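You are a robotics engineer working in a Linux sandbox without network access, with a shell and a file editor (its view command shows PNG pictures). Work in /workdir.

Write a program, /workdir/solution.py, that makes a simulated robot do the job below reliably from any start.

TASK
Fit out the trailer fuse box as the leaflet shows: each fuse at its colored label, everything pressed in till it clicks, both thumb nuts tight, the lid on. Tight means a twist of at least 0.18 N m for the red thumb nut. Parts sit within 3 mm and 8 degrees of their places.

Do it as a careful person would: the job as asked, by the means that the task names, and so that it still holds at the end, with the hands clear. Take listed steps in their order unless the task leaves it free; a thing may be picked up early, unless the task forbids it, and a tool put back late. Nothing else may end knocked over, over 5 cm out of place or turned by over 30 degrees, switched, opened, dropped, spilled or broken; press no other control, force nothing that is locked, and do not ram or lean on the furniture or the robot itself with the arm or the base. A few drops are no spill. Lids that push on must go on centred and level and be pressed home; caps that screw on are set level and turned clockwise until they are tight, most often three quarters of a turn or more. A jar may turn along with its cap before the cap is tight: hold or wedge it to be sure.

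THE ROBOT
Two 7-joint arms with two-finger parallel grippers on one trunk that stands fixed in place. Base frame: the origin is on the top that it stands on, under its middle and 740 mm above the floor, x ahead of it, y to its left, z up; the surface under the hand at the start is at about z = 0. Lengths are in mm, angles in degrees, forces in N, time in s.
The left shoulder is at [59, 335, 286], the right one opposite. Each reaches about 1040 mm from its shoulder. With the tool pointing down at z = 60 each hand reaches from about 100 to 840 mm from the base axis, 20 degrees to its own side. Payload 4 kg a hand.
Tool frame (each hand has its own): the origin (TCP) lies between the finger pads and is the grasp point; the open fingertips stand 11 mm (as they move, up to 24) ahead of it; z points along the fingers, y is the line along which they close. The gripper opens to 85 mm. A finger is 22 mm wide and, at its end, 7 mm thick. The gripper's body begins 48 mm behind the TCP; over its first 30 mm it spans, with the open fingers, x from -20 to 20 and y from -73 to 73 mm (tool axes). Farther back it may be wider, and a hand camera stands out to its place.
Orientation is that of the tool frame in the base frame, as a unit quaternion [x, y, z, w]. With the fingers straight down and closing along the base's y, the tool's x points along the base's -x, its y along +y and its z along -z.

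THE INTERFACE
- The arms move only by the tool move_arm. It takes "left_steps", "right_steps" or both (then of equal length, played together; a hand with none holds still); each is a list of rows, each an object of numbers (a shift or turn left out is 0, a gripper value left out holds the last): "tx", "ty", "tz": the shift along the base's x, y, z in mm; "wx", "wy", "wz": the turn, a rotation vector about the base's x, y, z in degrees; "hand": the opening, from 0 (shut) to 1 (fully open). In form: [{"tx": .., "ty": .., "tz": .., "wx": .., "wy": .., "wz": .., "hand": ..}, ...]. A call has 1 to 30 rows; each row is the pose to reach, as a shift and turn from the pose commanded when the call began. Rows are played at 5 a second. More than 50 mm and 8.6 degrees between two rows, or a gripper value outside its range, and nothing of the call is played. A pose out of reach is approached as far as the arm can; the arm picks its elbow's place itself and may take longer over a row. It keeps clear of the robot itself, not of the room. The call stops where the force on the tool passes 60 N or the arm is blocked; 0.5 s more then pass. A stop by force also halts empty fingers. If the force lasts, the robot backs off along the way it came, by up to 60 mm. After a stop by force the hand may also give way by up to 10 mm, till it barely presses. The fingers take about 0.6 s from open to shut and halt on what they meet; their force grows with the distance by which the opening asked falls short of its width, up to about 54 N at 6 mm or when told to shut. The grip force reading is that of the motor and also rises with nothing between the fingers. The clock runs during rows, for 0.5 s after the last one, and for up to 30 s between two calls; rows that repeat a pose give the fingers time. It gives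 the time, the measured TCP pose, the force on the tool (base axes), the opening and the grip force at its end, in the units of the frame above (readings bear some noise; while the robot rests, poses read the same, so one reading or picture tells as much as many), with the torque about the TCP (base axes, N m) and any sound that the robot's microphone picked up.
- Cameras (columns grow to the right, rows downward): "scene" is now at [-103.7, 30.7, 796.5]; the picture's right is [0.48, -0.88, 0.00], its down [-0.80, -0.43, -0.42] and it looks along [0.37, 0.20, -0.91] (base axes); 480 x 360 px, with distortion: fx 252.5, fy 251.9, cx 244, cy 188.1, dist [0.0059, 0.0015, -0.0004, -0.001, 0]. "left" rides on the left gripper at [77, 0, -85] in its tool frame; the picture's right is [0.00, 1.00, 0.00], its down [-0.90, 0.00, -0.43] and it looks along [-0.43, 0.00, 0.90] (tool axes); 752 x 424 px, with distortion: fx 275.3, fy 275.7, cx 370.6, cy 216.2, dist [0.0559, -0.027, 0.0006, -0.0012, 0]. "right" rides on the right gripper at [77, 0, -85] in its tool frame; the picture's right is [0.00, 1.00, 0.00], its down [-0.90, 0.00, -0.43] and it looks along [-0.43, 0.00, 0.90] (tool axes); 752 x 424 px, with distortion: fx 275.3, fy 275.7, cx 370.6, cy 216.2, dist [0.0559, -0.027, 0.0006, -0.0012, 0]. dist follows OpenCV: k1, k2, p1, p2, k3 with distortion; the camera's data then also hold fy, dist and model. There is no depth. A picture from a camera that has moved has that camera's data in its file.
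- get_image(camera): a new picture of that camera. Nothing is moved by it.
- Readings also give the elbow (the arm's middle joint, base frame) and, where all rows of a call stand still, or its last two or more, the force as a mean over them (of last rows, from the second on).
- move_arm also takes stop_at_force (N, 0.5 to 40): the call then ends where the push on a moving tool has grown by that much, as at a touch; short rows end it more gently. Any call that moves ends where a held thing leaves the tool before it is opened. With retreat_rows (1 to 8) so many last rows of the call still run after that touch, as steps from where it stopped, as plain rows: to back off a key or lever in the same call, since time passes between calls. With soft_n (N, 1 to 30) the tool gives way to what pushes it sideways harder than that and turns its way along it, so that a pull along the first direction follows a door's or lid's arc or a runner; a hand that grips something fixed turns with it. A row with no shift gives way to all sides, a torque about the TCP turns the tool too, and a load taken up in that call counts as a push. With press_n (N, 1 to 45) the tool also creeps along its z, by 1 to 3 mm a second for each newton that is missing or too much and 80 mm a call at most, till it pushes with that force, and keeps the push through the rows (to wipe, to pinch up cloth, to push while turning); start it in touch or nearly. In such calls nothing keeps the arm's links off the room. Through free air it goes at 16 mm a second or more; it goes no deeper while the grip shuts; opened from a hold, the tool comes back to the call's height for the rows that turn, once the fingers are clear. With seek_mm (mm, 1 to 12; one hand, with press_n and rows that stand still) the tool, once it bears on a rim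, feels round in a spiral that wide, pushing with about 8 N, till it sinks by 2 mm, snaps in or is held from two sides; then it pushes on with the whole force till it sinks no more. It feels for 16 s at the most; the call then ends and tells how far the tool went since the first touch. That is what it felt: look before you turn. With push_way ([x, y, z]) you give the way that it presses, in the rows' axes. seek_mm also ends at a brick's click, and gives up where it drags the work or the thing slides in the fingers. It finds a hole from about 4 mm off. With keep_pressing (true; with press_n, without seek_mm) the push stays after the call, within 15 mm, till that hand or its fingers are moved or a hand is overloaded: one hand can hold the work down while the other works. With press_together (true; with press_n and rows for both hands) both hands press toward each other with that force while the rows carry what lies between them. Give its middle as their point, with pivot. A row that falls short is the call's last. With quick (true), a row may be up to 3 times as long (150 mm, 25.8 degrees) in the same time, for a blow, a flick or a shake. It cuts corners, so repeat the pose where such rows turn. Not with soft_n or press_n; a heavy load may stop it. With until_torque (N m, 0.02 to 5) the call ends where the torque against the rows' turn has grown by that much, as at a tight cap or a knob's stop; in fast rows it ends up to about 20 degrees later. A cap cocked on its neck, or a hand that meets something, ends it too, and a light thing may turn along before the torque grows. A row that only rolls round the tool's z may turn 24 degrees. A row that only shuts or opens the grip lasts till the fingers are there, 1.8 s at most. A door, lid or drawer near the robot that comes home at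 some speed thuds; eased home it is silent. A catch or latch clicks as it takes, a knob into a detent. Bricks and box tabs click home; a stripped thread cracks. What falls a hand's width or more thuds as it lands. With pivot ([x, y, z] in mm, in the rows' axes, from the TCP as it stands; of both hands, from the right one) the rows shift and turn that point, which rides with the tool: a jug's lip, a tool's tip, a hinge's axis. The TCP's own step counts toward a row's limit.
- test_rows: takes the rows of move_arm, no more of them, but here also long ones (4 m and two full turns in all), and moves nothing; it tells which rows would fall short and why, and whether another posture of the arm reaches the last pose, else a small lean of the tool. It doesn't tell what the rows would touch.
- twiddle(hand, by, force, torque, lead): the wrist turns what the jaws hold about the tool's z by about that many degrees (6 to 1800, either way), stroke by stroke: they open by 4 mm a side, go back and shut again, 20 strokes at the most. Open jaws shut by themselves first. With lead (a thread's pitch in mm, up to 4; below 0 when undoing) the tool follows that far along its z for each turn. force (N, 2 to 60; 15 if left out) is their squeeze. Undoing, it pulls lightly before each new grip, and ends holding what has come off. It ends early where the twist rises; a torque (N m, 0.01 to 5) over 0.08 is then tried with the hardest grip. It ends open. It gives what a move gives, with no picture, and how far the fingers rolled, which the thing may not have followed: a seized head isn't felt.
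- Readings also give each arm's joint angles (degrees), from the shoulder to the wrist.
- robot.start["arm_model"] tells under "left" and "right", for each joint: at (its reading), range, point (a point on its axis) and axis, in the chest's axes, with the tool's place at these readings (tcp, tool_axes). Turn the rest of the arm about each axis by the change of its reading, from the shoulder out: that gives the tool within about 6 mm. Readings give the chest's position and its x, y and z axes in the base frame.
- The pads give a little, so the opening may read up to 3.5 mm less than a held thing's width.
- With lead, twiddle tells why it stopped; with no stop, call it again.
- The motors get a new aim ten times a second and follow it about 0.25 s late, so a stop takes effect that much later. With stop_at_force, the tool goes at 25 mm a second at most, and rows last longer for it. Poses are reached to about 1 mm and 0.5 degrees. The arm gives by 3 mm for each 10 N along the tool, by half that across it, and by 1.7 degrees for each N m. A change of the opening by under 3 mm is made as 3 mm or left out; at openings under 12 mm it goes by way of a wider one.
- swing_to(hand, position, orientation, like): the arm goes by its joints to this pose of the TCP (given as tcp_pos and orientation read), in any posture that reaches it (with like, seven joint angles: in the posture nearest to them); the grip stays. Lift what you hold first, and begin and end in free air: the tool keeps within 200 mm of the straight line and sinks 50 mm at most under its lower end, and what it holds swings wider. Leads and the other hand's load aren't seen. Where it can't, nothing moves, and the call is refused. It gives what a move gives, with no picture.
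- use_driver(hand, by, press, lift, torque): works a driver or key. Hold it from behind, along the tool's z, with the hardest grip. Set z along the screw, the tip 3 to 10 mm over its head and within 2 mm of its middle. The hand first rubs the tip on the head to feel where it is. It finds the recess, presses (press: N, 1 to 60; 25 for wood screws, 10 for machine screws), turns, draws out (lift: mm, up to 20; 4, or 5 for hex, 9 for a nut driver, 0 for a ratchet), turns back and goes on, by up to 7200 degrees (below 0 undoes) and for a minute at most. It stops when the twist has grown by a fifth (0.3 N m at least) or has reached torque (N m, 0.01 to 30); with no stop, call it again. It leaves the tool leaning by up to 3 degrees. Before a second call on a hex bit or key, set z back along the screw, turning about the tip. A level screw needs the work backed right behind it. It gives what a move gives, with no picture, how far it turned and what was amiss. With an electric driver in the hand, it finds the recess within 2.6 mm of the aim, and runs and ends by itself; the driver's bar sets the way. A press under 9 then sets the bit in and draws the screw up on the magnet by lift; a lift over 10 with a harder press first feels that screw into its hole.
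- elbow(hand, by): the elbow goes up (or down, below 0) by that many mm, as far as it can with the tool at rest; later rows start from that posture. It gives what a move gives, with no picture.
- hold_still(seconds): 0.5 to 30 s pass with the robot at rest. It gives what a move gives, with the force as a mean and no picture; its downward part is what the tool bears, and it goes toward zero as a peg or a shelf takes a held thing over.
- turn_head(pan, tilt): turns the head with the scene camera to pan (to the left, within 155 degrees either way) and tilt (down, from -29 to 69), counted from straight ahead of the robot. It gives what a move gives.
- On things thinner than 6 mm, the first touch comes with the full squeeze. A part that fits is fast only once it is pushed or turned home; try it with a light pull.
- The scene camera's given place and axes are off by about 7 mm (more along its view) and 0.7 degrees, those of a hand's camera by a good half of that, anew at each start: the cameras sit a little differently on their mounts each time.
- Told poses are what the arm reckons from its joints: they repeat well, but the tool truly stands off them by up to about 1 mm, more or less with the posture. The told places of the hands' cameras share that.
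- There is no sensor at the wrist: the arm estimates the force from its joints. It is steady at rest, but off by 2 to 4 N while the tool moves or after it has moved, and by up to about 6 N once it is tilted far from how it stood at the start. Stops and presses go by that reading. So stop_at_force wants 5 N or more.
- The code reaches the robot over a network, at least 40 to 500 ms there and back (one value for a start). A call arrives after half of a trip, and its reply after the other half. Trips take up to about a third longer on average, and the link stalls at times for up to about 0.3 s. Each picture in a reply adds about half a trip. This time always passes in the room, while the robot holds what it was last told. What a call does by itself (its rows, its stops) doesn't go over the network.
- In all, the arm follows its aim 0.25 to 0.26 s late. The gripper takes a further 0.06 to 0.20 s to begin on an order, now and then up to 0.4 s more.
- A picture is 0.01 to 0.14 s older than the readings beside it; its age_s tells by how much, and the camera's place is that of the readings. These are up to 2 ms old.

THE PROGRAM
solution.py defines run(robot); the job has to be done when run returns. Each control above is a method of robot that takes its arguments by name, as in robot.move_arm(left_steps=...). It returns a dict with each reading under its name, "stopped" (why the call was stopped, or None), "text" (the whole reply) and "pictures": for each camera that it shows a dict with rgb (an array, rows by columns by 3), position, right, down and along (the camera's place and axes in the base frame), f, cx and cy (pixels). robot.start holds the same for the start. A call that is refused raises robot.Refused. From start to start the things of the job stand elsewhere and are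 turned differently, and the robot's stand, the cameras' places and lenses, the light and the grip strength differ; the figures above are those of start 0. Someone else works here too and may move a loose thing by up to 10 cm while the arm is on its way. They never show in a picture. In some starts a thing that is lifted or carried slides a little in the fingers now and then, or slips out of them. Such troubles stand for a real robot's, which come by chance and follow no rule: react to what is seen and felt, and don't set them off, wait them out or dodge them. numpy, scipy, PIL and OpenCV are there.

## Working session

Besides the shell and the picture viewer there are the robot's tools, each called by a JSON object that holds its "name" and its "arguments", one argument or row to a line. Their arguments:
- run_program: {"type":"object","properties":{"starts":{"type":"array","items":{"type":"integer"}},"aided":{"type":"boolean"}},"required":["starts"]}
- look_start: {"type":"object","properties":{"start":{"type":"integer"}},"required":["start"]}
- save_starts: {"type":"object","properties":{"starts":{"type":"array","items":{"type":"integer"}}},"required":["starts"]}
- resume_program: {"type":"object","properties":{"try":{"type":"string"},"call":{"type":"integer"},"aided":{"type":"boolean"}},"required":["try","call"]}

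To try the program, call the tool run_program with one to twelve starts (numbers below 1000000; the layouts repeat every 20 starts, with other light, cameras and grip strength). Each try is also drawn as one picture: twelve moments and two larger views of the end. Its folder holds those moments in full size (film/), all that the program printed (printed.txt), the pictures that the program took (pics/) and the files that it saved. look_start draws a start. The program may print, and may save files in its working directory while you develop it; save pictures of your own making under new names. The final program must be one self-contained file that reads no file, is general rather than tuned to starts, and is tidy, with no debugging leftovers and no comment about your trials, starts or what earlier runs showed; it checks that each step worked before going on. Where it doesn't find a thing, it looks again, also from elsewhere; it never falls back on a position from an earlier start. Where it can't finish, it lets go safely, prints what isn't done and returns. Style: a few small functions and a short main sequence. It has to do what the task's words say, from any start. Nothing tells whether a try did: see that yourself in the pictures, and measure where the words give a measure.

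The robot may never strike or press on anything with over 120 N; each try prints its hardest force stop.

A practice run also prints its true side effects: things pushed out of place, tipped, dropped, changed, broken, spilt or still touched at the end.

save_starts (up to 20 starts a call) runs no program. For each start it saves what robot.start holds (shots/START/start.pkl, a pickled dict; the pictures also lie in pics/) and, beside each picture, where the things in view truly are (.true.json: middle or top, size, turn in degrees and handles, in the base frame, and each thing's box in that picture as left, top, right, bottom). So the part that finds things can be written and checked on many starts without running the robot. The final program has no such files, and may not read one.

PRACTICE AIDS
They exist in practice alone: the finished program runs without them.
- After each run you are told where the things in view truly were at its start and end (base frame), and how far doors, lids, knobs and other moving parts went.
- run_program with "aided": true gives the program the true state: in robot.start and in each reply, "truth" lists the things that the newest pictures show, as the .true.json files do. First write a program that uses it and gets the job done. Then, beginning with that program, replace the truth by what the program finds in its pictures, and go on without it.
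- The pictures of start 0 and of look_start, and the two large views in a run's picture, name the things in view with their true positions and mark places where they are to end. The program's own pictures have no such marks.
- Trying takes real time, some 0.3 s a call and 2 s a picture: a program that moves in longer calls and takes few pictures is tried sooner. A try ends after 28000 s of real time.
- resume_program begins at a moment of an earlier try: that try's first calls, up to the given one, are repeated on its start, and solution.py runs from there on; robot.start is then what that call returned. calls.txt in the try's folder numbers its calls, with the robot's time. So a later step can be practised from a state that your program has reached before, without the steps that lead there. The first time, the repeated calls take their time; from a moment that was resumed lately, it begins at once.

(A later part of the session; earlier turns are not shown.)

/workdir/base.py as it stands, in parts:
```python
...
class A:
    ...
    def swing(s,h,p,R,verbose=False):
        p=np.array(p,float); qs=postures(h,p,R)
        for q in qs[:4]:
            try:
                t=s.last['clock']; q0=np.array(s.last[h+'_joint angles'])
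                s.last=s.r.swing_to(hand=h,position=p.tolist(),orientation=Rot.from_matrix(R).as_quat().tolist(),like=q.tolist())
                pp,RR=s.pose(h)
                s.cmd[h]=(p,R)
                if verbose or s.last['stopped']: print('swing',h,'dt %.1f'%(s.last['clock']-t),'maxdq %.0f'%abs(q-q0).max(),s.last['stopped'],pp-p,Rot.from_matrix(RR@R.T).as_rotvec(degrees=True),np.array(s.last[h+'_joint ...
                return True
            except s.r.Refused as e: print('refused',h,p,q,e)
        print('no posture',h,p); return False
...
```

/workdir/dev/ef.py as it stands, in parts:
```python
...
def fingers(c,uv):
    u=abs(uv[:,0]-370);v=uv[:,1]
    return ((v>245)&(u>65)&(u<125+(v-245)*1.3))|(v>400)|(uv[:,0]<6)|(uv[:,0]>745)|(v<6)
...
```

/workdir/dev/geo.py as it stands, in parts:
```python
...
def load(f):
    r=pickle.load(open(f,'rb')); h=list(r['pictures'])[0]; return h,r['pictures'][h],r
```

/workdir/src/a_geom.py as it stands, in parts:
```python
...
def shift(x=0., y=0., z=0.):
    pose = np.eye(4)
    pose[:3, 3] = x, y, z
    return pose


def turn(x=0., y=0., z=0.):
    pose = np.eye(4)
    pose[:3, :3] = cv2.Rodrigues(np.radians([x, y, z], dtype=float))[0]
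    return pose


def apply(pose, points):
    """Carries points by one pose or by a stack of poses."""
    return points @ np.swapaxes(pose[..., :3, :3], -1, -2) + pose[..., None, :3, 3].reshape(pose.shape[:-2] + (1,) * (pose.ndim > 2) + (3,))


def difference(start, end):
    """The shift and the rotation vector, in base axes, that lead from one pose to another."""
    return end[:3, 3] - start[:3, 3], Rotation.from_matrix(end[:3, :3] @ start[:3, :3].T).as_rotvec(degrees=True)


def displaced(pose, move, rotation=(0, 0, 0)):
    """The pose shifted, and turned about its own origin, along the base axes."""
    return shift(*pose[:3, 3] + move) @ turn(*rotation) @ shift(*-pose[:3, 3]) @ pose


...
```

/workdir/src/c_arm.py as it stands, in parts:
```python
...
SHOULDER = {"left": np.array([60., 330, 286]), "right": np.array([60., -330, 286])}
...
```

View /workdir/tmp/m.png

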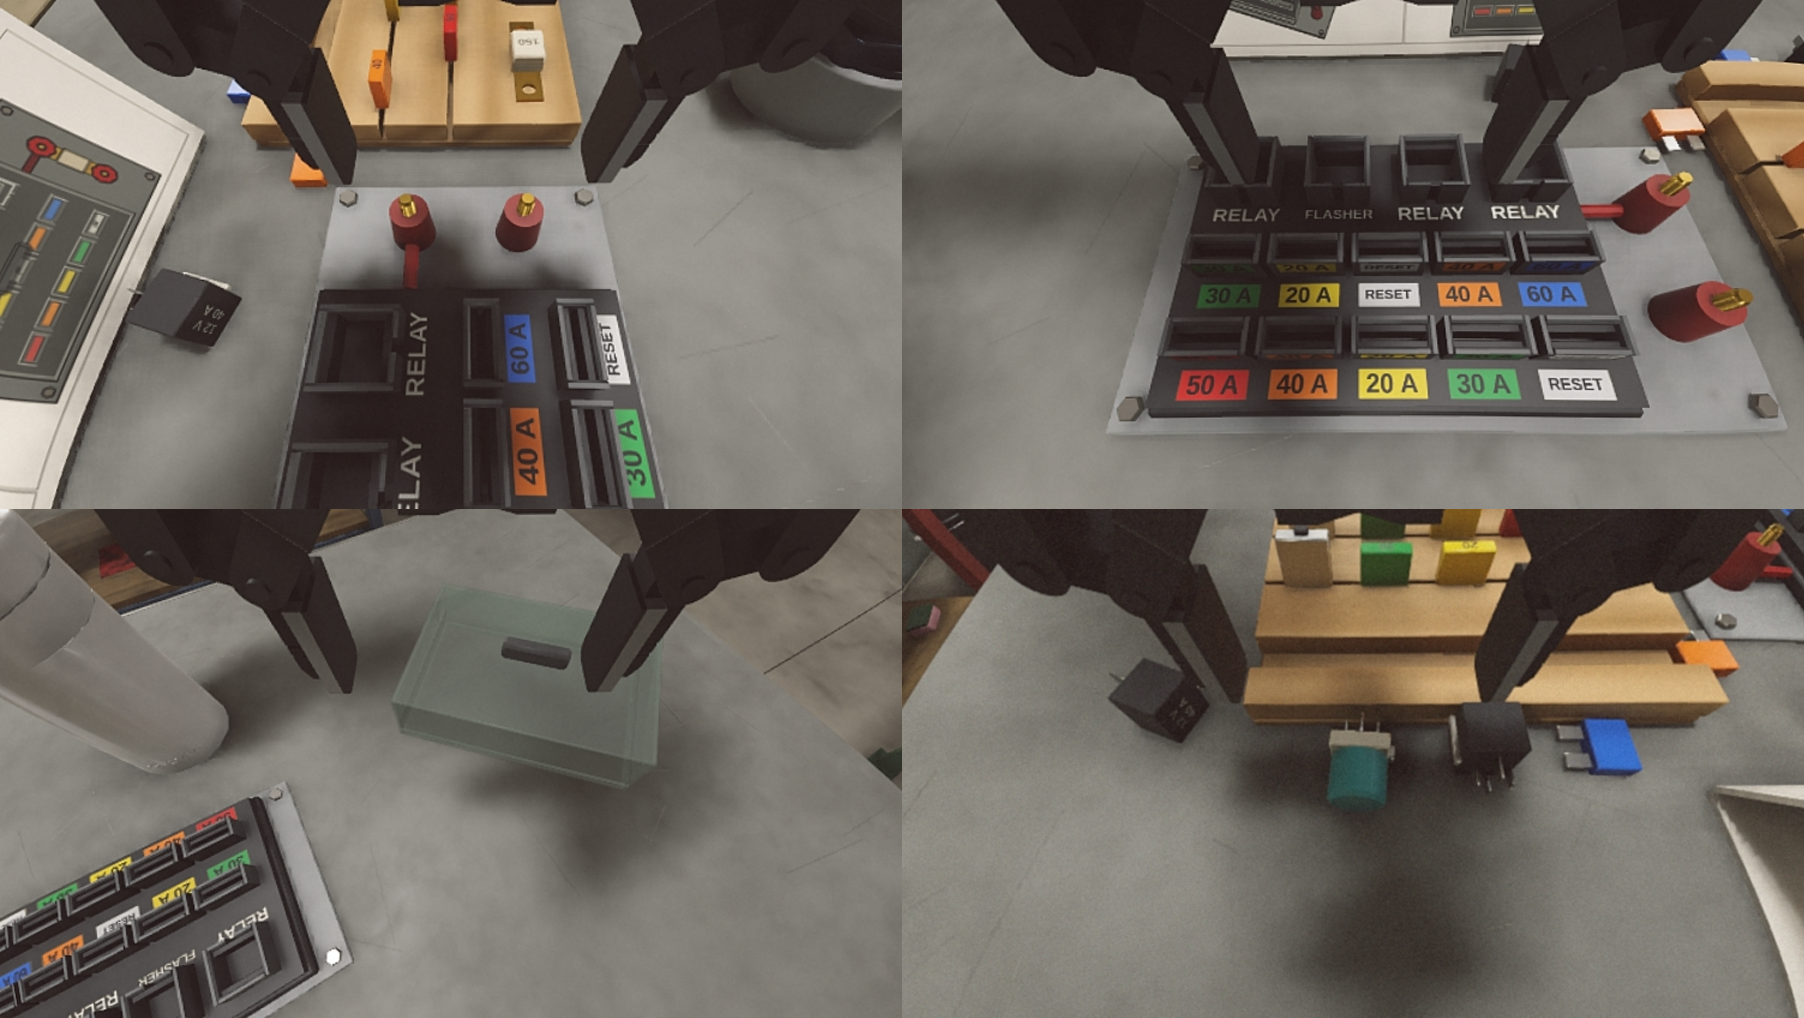

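```bash
cd /workdir; python - <<'E'
s=open('src/a_geom.py').read()
a=s.index('def apply'); b=s.index('def difference')
s=s[:a]+'''def apply(pose, points):
    return np.asarray(points) @ pose[:3, :3].T + pose[:3, 3]


def flat(x, y, yaw, z=0.):
    return shift(x, y, z) @ turn(z=yaw)


'''+s[b:]
s+='''

@dataclass
class Solid:
    """An upright box or cylinder of one paint."""
    paint: str
    x: float
    y: float
    bottom: float
    top: float
    length: float
    width: float = None

    def __post_init__(self):
        self.round = self.width is None
        if self.round:
            angles = np.radians(np.arange(0, 360, 22.5))
            outline = np.c_[np.cos(angles), np.sin(angles)] * self.length * .506
        else:
            outline = np.array([(1, 1), (-1, 1), (-1, -1), (1, -1)]) * (self.length / 2, self.width / 2)
        self.outline = outline + (self.x, self.y)
        self.middle = np.array([self.x, self.y, (self.bottom + self.top) / 2])
        self.half = np.array([self.length, self.width or self.length, self.top - self.bottom]) / 2
        sides = np.roll(outline, -1, 0) - outline
        outward = np.c_[sides[:, 1], -sides[:, 0], 0 * sides[:, 0]] / norm(sides, axis=1)[:, None]
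        self.normals = np.r_[outward, [(0, 0, -1), (0, 0, 1)]]
        self.offsets = np.r_[(outward[:, :2] * self.outline).sum(1), -self.bottom, self.top]

    def hides(self, points, eye):
        depth = self.offsets - .15 - points @ self.normals.T
        rate = (eye - points) @ self.normals.T + 1e-9
        enter = np.where(rate < 0, depth / rate, 0).max(1).clip(0)
        return enter < np.where(rate > 0, depth / rate, 1).min(1)


class Shape:
    """Solids that belong together, with sample points on their edges and faces."""

    def __init__(self, spacing, *solids):
        self.solids, edges, faces = solids, [], []

        def between(a, b, spacing):
            count = max(round(norm(np.subtract(b, a)) / spacing), 1)
            return np.linspace(a, b, 2 * count + 1)[1::2]

        for s in solids:
            paint = list(PAINTS).index(s.paint)
            for i, (a, b) in enumerate(zip(s.outline, np.roll(s.outline, -1, 0))):
                side, before = s.normals[i], s.normals[:-2][i - 1]
                lines = [([*a, s.bottom], [*b, s.bottom], s.normals[-2], False), ([*a, s.top], [*b, s.top], s.normals[-1], False),
                         ([*a, s.bottom], [*a, s.top], before, s.round)]
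                for start, end, other, smooth in lines:
                    if norm(np.subtract(end, start)) > spacing / 4:
                        edges += [[*p, *side, *other, paint, smooth] for p in between(start, end, spacing)]
                if s.top - s.bottom > spacing / 2 and (i % 2 or not s.round):
                    faces += [[*p, z, paint] for p in between(a, b, 2 * spacing) for z in between(s.bottom, s.top, 2 * spacing)]
            spread = s.half[:2] * (.75 if s.round else 1)
            faces += [[s.x + x, s.y + y, z, paint] for x, y in product(*(between(-h, h, 2 * spacing) for h in spread)) for z in (s.bottom, s.top)]
        self.edges, self.faces = np.array(edges), np.array(faces)
        corners = np.array([s.middle + sign * s.half for s in solids for sign in (-1, 1)])
        self.middle, self.half = (corners.max(0) + corners.min(0)) / 2, np.ptp(corners, axis=0) / 2

    def visible(self, points, eye):
        return ~np.any([s.hides(points, eye) for s in self.solids], axis=0)


# ---------------------------------------------------------------- the things of the job

PAINTS = {"table": (130, 130, 130), "dark": (50, 50, 52), "white": (225, 222, 215), "metal": (150, 150, 152), "wood": (205, 160, 105),
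          "red": (185, 35, 40), "orange": (230, 115, 30), "yellow": (215, 190, 30), "green": (40, 155, 65), "blue": (35, 75, 195),
          "teal": (35, 135, 145), "glass": (112, 128, 122)}

# A plug-in part has its origin under the middle of its body, z toward its top and its key toward -x.
BLADES = [Solid("metal", 0, y, -12, 0, 1.6, 8) for y in (-8, 8)]
PINS = [Solid("metal", x, y, -12, 0, 1, 6.3) for x, y in ((-7.5, 0), (7.5, 0), (0, -7), (0, 7))]
SHAPES = {colour: Shape(3, Solid(colour, 0, 0, 0, 21, 9, 29), *BLADES) for colour in ("red", "orange", "yellow", "green", "blue")}
SHAPES["breaker"] = Shape(3, Solid("metal", 0, 0, 0, 28, 9, 29), Solid("dark", 0, 0, 28, 31, 5, 9), *BLADES)
SHAPES["relay"] = Shape(3, Solid("dark", 0, 0, 0, 27, 28, 28), Solid("white", -15.5, 0, 0, 27, 3, 4), *PINS)
SHAPES["flasher"] = Shape(3, Solid("white", 0, 0, 0, 8, 28, 28), Solid("white", -15.5, 0, 0, 8, 3, 4), Solid("teal", 0, 0, 8, 31, 26), *PINS)
SHAPES["main fuse"] = Shape(3, Solid("white", 0, 0, 1.2, 13, 22, 28), Solid("metal", 0, 0, 0, 1.2, 18, 83))
SHAPES["nut"] = Shape(3, Solid("red", 0, 0, 0, 19, 26))
SHAPES["lid"] = Shape(5, Solid("glass", 0, 0, 0, 58, 157, 223), Solid("dark", 0, 0, 58, 75, 9, 60.5))

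# The box has x toward its relay sockets; rows are listed from its left (+y) to its right.
SOCKETS = list(zip(("relay", "flasher", "relay", "relay"), [(47, y) for y in (78, 26, -26, -78)]))
HOLDERS = list(zip(("green", "yellow", "breaker", "orange", "blue", "red", "orange", "yellow", "green", "breaker"),
                   product((-6, -47), (80, 40, 0, -40, -80))))
STUDS = [(31, -150), (-31, -150)]
BOX = Shape(6, Solid("metal", 0, -30, 0, 4, 170, 308), Solid("dark", 0, 0, 4, 12, 156, 224), Solid("dark", 0, 0, 12, 22, 148, 216),
            *[Solid(kind if kind in PAINTS else "white", x - 18.1, y, 22, 22.3, 12.3, 30.35) for kind, (x, y) in HOLDERS],
            *[Solid("dark", x, y, 22, 40, 16, 36) for _, (x, y) in HOLDERS], *[Solid("dark", x, y, 22, 40, 35, 35) for _, (x, y) in SOCKETS],
            *[Solid("red", x, y, 4, 30, 21) for x, y in STUDS], *[Solid("metal", x, y, 30, 41, 6) for x, y in STUDS])
RACK = Shape(10, Solid("wood", 0, 0, 0, 10, 220, 240), Solid("wood", -23, 0, 10, 22, 174, 240), Solid("wood", 98, 0, 10, 22, 24, 240),
             *[Solid("dark", x, 0, 22, 22.1, 2.5, 240) for x in (-25, 20)])
LEAFLET = Shape(15, Solid("white", 155, 0, -2, 0, 310, 422))
LEAFLET_LEAN = turn(y=-62)
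'''
open('src/a_geom.py','w').write(s)
E
cat > src/b_see.py <<'E'


# ---------------------------------------------------------------- seeing

def features(rgb):
    """Log brightness and two hue coordinates of colours."""
    r, g, b = np.moveaxis(np.asarray(rgb, np.float32), -1, 0)
    total = r + g + b + 30
    return np.stack([np.log(total / 420), 2 * (r - g) / total, 2 * (g - b) / total], -1)


PAINT_FEATURES = features(list(PAINTS.values()))
PAINT_SHADE = np.array([{"dark": -1, "white": 1}.get(name, 0) for name in PAINTS], np.float32)
PAINT_IS_KNOWN = np.array([name != "metal" for name in PAINTS])


class Camera:
    """What is learnt about a hand's camera: its offset on the mount and its colour cast."""

    def __init__(self):
        self.offset, self.cast = np.eye(4), np.ones(3, np.float32)


class View:
    """One picture of a hand's camera, freed of distortion."""

    def __init__(self, picture, camera, tool, opening):
        self.camera, self.layers = camera, {}
        self.lens = np.array([[picture["f"], 0, picture["cx"]], [0, picture["fy"], picture["cy"]], [0, 0, 1]])
        self.rgb = cv2.undistort(picture["rgb"], self.lens, np.array(picture["dist"])).astype(np.float32)
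        self.told = shift(*picture["position"])
        self.told[:3, :3] = Rotation.from_matrix(np.transpose([picture[k] for k in ("right", "down", "along")])).as_matrix()
        self.free = cv2.erode((self.rgb.max(2) > 0).astype(np.uint8), np.ones((7, 7)), borderValue=0)
        for low, high in finger_boxes(opening):
            corners = self.project(apply(tool, list(product(*zip(np.subtract(low, 2), np.add(high, 2))))))
            cv2.fillConvexPoly(self.free, cv2.convexHull(corners.astype(np.int32)), 0)

    @property
    def pose(self):
        return self.told @ self.camera.offset

    def project(self, points, poses=np.eye(4)):
        matrices = (self.lens @ inv(self.pose)[:3] @ poses).astype(np.float32)
        image = np.c_[points, np.ones(len(points))].astype(np.float32) @ np.swapaxes(matrices, -1, -2)
        return image[..., :2] / np.maximum(image[..., 2:], 1)

    def layer(self, blur):
        if blur not in self.layers:
            self.layers[blur] = cv2.GaussianBlur(features(self.rgb / self.camera.cast), (0, 0), blur)
        return self.layers[blur]

    def sees(self, points):
        return sample(self.free, self.project(points)[None])[0] > 0

    def outline(self, shape, pose):
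        """The visible edge points of a shape, their outward picture normals, their paints, and which of them bound a solid."""
        eye = (inv(pose) @ self.pose)[:3, 3]
        points, one, other, paint, smooth = np.split(shape.edges, [3, 6, 9, 10], 1)
        facing = [((eye - points) * normal).sum(1) > 0 for normal in (one, other)]
        bounds = facing[0] != facing[1]
        keep = np.where(smooth[:, 0], bounds, facing[0] | facing[1])
        keep[keep] = shape.visible(points[keep], eye) & self.sees(apply(pose, points[keep]))
        points, one, other = points[keep], one[keep], other[keep]
        here, ahead, outside = (self.project(points + step, pose) for step in (0, np.cross(one, other), one + other))
        normals = (ahead - here)[:, ::-1] * (1, -1)
        normals *= np.sign((normals * (outside - here)).sum(1, keepdims=True)) / (norm(normals, axis=1, keepdims=True) + 1e-6)
        return points, normals.astype(np.float32), paint[keep, 0].astype(int), bounds[keep]

    def surface(self, shape, pose):
        points = shape.faces[:, :3]
        keep = shape.visible(points, (inv(pose) @ self.pose)[:3, 3]) & self.sees(apply(pose, points))
        return points[keep], shape.faces[keep, 3].astype(int)


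def sample(image, pixels):
    if not pixels.size:
        return np.zeros(pixels.shape[:2] + image.shape[2:], image.dtype)
    return cv2.remap(image, np.ascontiguousarray(pixels, np.float32), None, cv2.INTER_LINEAR)


GRID_ORIGIN, GRID_STEP, GRID_SIZE = np.array([-120, -780]), 3, (300, 560)


def grid_points(height):
    cells = np.indices(GRID_SIZE).reshape(2, -1).T
    return np.c_[GRID_ORIGIN + GRID_STEP * cells, np.full(len(cells), height)]


def top_views(views, height):
    """Each view redrawn as a map of the level at this height; NaN where it doesn't see."""
    maps, points = [], grid_points(height)
    for view in views:
        pixels = view.project(points).reshape(*GRID_SIZE, 2)
        seen = sample(view.free, pixels) > 0
        layer = sample(view.layer(.7), pixels)
        layer[~seen] = np.nan
        maps.append(layer)
    return np.array(maps)


def middle_of(maps):
    """The median over the maps that see a place; zero where none does."""
    count = np.isfinite(maps).sum(0, keepdims=True)
    ordered = np.sort(maps, 0)
    return np.nan_to_num(sum(np.take_along_axis(ordered, i.clip(0), 0)[0] for i in ((count - 1) // 2, count // 2)) / 2)


def rough_place(views, solids, height, weights=(1, 2, 2)):
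    """The flat pose at which the solids, seen from above, best match the table; and how well."""
    maps = top_views(views, height)
    maps[..., 0] -= np.nanmedian(maps[..., 0].reshape(len(maps), -1), 1)[:, None, None]
    table = middle_of(maps) * np.float32(weights)
    best = []
    for yaw in range(0, 360, 4):
        outlines = [s.outline @ turn(z=yaw)[:2, :2].T / GRID_STEP for s in solids]
        low, high = np.concatenate(outlines).min(0) - 6, np.concatenate(outlines).max(0) + 6
        drawing = np.full((*np.ceil(high - low).astype(int), 3), PAINTS["table"], np.uint8)
        for s, outline in zip(solids, outlines):
            cv2.fillConvexPoly(drawing, ((outline - low)[:, ::-1] * 16).astype(np.int32), PAINTS[s.paint], cv2.LINE_AA, 4)
        match = cv2.matchTemplate(table, cv2.GaussianBlur(features(drawing) * np.float32(weights), (0, 0), 1), cv2.TM_CCOEFF_NORMED)
        cell = np.unravel_index(match.argmax(), match.shape)
        best.append((match.max(), *(GRID_ORIGIN + GRID_STEP * (cell - low)), yaw))
    quality, *place = max(best)
    return flat(*place), quality


def hue_gap(colours, paints):
    return norm(colours[..., 1:] - PAINT_FEATURES[paints, 1:], axis=-1)


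def likeness(shape, views, poses, blur):
    """How well the shape explains the views at each of some poses, all of which lie near the first."""
    total = 0
    for view in views:
        layer = view.layer(blur)
        points, normals, paints, bounds = view.outline(shape, poses[0])
        pixels = view.project(points, poses)
        inner, outer = (sample(layer, pixels + normals * side * (blur + .3)) for side in (-1, 1))
        step = inner - outer
        signed = 2 * (hue_gap(outer, paints) - hue_gap(inner, paints)) + PAINT_SHADE[paints] * step[..., 0]
        contrast = np.where(bounds & PAINT_IS_KNOWN[paints], signed, norm(step, axis=-1))
        total += (contrast / (abs(contrast) + .12)).sum(1) / (len(points) + 10)
        points, paints = view.surface(shape, poses[0])
        fits = np.exp(-(hue_gap(sample(layer, view.project(points, poses)), paints) / .25) ** 2) - 1
        total += .5 * (fits * PAINT_IS_KNOWN[paints]).sum(1) / (len(points) + 1)
    return total / len(views)


def nudged(shape, pose, nudges):
    """Copies of a pose, each shifted and turned about the shape's middle by one row of nudges."""
    poses, middle = np.tile(pose, (len(nudges), 1, 1)), apply(pose, shape.middle)
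    poses[:, :3, :3] = Rotation.from_rotvec(nudges[:, 3:], degrees=True).as_matrix() @ pose[:3, :3]
    poses[:, :3, 3] = middle + nudges[:, :3] - poses[:, :3, :3] @ shape.middle
    return poses


def climb(shape, views, pose, spread, blurs, count=120):
    """Improves a pose by trying ever closer random changes; returns the likeness and the pose."""
    random, spread = np.random.default_rng(0), np.array(spread, float)
    for blur in blurs:
        nudges = random.normal(size=(count, 6)) * spread
        nudges[0] = 0
        best = nudges[np.argsort(-likeness(shape, views, nudged(shape, pose, nudges), blur))[:6]]
        pose, spread = nudged(shape, pose, best.mean(0)[None])[0], .35 * spread + .6 * best.std(0)
    return likeness(shape, views, pose[None], blurs[-1])[0], pose


def edge_matches(shape, view, pose, reach):
    """Edge points of the shape, with the nearest edges in the picture, their normals and their weights."""
    points, normals, _, _ = view.outline(shape, pose)
    pixels, steps = view.project(points, pose), np.arange(-reach - .5, reach + .6, .25)
    lines = pixels[:, None] + normals[:, None] * steps[:, None]
    tone = cv2.GaussianBlur(np.sqrt(view.rgb + 8), (0, 0), .6)
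    profile = np.mean([sample(tone, lines + normals[:, None, ::-1] * (i, -i)) for i in (-1.5, 0, 1.5)], 0)
    slope, steps = norm(profile[:, 4:] - profile[:, :-4], axis=2), steps[2:-2]
    peaks = slope[:, 1:-1] * (slope[:, 1:-1] >= np.maximum(slope[:, 2:], slope[:, :-2]))
    best = np.argmax(peaks * np.exp(-1.4 * (steps[1:-1] / reach) ** 2), 1)
    return points, pixels + normals * steps[1:-1][best, None], normals, peaks[np.arange(len(best)), best].clip(0, 2) / 2


def fit_edges(shape, views, pose, cameras=(), guides=None):
    """Fits a level shape to the edges in the views, and with it the offsets of the given cameras."""
    def setting(x):
        for camera, offset in zip(cameras, x[4:].reshape(-1, 6)):
            camera.offset = shift(*offset[:3]) @ turn(*offset[3:])
        return displaced(pose, x[:3], (0, 0, x[3]))

    def misfit(x):
        now = setting(x)
        gaps = [((view.project(points, now) - pixels) * normals).sum(1) * weights for view, (points, pixels, normals, weights) in zip(views, matches)]
        return np.concatenate(gaps + [x[2:3] * 2, x[4:] * np.tile([.1, .1, .1, 1, 1, 1], len(cameras))])

    x = np.r_[0, 0, 0, 0, np.ravel([difference(np.eye(4), camera.offset) for camera in cameras])]
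    for reach in (2.5, 2, 1.5):
        matches = [edge_matches(shape, view, guide, reach) for view, guide in zip(views, guides or [setting(x)] * len(views))]
        for scale in (3, .4) if guides else (.4,):
            x = x + least_squares(lambda d: misfit(x + d - 1), np.ones(len(x)), loss="soft_l1", f_scale=scale, diff_step=.02, max_nfev=8).x - 1
        guides = None
    return setting(x)
E
cat >> src/c_arm.py <<'E'


def finger_tips(opening):
    """How far the fingertips stand ahead of the TCP."""
    return np.interp(opening, (0, 10, 28, 42, 60, 85), (23.6, 23.5, 22.3, 20.8, 17.6, 11))


def finger_boxes(opening):
    """Lower and upper corners, in the tool frame, of boxes that hold the fingers."""
    inner, tip = opening / 2, finger_tips(opening)
    parts = [(11, 0, 7.5, tip - 38, tip), (11, 0, 13.5, tip - 44, tip - 7), (15, 0, 32, tip - 58, tip - 41), (19.5, -inner, 73 - inner, -60, tip - 56)]
    return [((-x, min(ys), back), (x, max(ys), front)) for x, near, far, back, front in parts
            for ys in ((inner + near, inner + far), (-inner - near, -inner - far))]
E
cat > build.sh <<'E'
cd /workdir; cat src/[a-z]_*.py > core.py; cat core.py $1 > solution.py
E
sh build.sh exp1.py; cat > dev/lib.py <<'E'
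import sys,pickle,glob,time; sys.path.insert(0,'/workdir')
from core import *
import core
np.set_printoptions(precision=2,suppress=True,linewidth=170)
def yaw(p): return np.degrees(np.arctan2(p[1,0],p[0,0]))
def xy(p): return '(%.1f,%.1f,%.1f y%.1f)'%(*p[:3,3],yaw(p))
def show(view,items,k=2,crop=None,size=150,gamma=.75):
    im=cv2.resize((255*(view.rgb[:,:,::-1]/255)**gamma).astype(np.uint8),None,fx=k,fy=k,interpolation=cv2.INTER_CUBIC)
    for shape,pose in items:
        pts=view.outline(shape,pose)[0]
        for u in (view.project(pts,pose)+.5)*k-.5: im[int(round(u[1])):int(round(u[1]))+1+(k<3),int(round(u[0])):int(round(u[0]))+1+(k<3)]=(255,0,255)
    if crop is not None:
        m=np.clip(((view.project([crop])[0]+.5)*k).astype(int),0,np.array(im.shape[1::-1])); im=cv2.copyMakeBorder(im,size,size,size,size,0)[m[1]+size//2:m[1]+size//2+size,m[0]+size//2:m[0]+size//2+size]
    return im[::-1,::-1]
def mont(ims,cols,f='/workdir/tmp/m.png'):
    ims=list(ims)
    while len(ims)%cols: ims.append(np.zeros_like(ims[0]))
    cv2.imwrite(f,np.vstack([np.hstack(ims[i:i+cols]) for i in range(0,len(ims),cols)]))
E
cat > dev/t1.py <<'E'
from lib import *
ims=[]
for s in range(4):
    d=pickle.load(open(f'../runs/010_start{s}/survey.pk','rb')); cams={h:Camera() for h in SHOULDER}
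    V=[View(p,cams[h],t,85) for h,p,_,t in d]
    for c in cams.values():
        px=np.concatenate([v.rgb[v.free>0][::50] for v in V if v.camera is c]); c.cast=np.median(px/px.mean(1,keepdims=True),0)
    print([c.cast for c in cams.values()])
    t=time.time(); box,q=rough_place(V,BOX.solids,22); print(xy(box),q,time.time()-t)
    rack,q=rough_place(V,RACK.solids,22); print(xy(rack),q)
    lid,q=rough_place(V,SHAPES['lid'].solids,60,(1,6,6)); print(xy(lid),q)
    leaf,q=rough_place(V,[Solid('white',25,0,0,1,50,422)],0); print(xy(leaf),q)
    t=time.time(); q,leaf=climb(LEAFLET,V,leaf@LEAFLET_LEAN,(6,6,0,0,0,1.5),(4,3,2,1.5)); print(xy(leaf),q,time.time()-t)
    t=time.time(); guides=[climb(BOX,[v],box,(4,4,3,0,0,1),(3,2,1.5,1),60)[1] for v in V]; print(time.time()-t)
    box=fit_edges(BOX,V,box,list(cams.values()),guides); print(xy(box),time.time()-t,[np.r_[difference(np.eye(4),c.offset)] for c in cams.values()])
    m=middle_of(top_views(V,22)); ims.append(np.clip(np.dstack([m[...,0]*100+128-m[...,2]*150,m[...,0]*100+128,m[...,0]*100+128+m[...,1]*150]),0,255).astype(np.uint8)[::-1,::-1])
    if s==3:
        for v in V: v.rgb[v.free==0]*=.5
        mont([show(V[i],[(BOX,box),(RACK,rack),(SHAPES['lid'],lid),(LEAFLET,leaf)],1) for i in(0,1,3,5)],2,'../tmp/a.png')
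mont(ims,2)
a=cv2.imread('../tmp/a.png'); b=cv2.imread('../tmp/m.png'); b=cv2.resize(b,(a.shape[1],b.shape[0]*a.shape[1]//b.shape[1])); cv2.imwrite('../tmp/m.png',np.vstack([a,b]))
E
cd dev; python t1.py
```

```text
[array([1.04, 1.01, 0.95], dtype=float32), array([1.08, 1.01, 0.9 ], dtype=float32)]
(253.6,270.5,0.0 y-4.0) 0.77904004 1.714311122894287
(283.1,-67.6,0.0 y-176.0) 0.55030346
(207.4,651.9,0.0 y-48.0) 0.45292345
(290.6,-736.6,0.0 y92.0) 0.55225813
(289.0,-718.8,0.0 y90.2) -0.00034510065 0.36310887336730957
0.9536738395690918
(249.9,270.5,-0.0 y0.0) 1.4469671249389648 [array([ 3.41, -3.29, -6.37, -0.22,  0.48,  0.07]), array([-3.86,  6.65, -8.85,  0.35,  0.64, -0.28])]
[array([1.1 , 0.99, 0.9 ], dtype=float32), array([1.12, 1.02, 0.86], dtype=float32)]
(253.0,271.0,0.0 y0.0) 0.80627465 1.5238807201385498
(283.1,-67.6,0.0 y-176.0) 0.56010824
(237.5,552.5,0.0 y0.0) 0.7747368
(293.6,-736.6,0.0 y92.0) 0.58388174
(290.0,-715.5,0.0 y90.1) 0.004314186 0.2361741065979004
0.9080886840820312
(250.0,270.4,-0.0 y0.1) 1.3925447463989258 [array([-2.24, -3.33, -7.28, -0.13,  0.2 , -0.05]), array([ 1.33, -0.77, -8.34, -0.34,  0.11, -0.23])]
[array([1.05, 1.  , 0.95], dtype=float32), array([1.07, 1.  , 0.93], dtype=float32)]
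(352.0,271.0,0.0 y0.0) 0.81066835 1.509568214416504
(391.1,-70.6,0.0 y4.0) 0.5574687
(390.4,582.7,0.0 y-100.0) 0.7620516
(293.6,-736.6,0.0 y92.0) 0.560961
(288.0,-716.0,0.0 y91.0) -0.0033156304 0.23796677589416504
0.8712866306304932
(349.5,269.7,0.0 y-0.0) 1.3360438346862793 [array([ 2.08,  0.6 ,  1.52,  0.09, -0.65,  0.12]), array([-2.28, -9.53,  4.51, -1.36,  1.22,  1.1 ])]
[array([1.06, 1.02, 0.93], dtype=float32), array([1.1 , 1.02, 0.89], dtype=float32)]
(352.0,274.0,0.0 y0.0) 0.8200667 1.4765939712524414
(385.1,-70.6,0.0 y-4.0) 0.47803426
(371.8,627.9,0.0 y140.0) 0.76895446
(290.6,-745.6,0.0 y92.0) 0.5731516
(290.6,-723.9,0.0 y92.1) 0.0013728412 0.24276328086853027
0.8974096775054932
(349.5,272.1,0.0 y-0.0) 1.349947214126587 [array([ 2.05, -0.18,  3.  , -0.  , -0.01, -0.41]), array([-3.69, -1.29, -1.97, -0.04,  0.94,  1.  ])]
```

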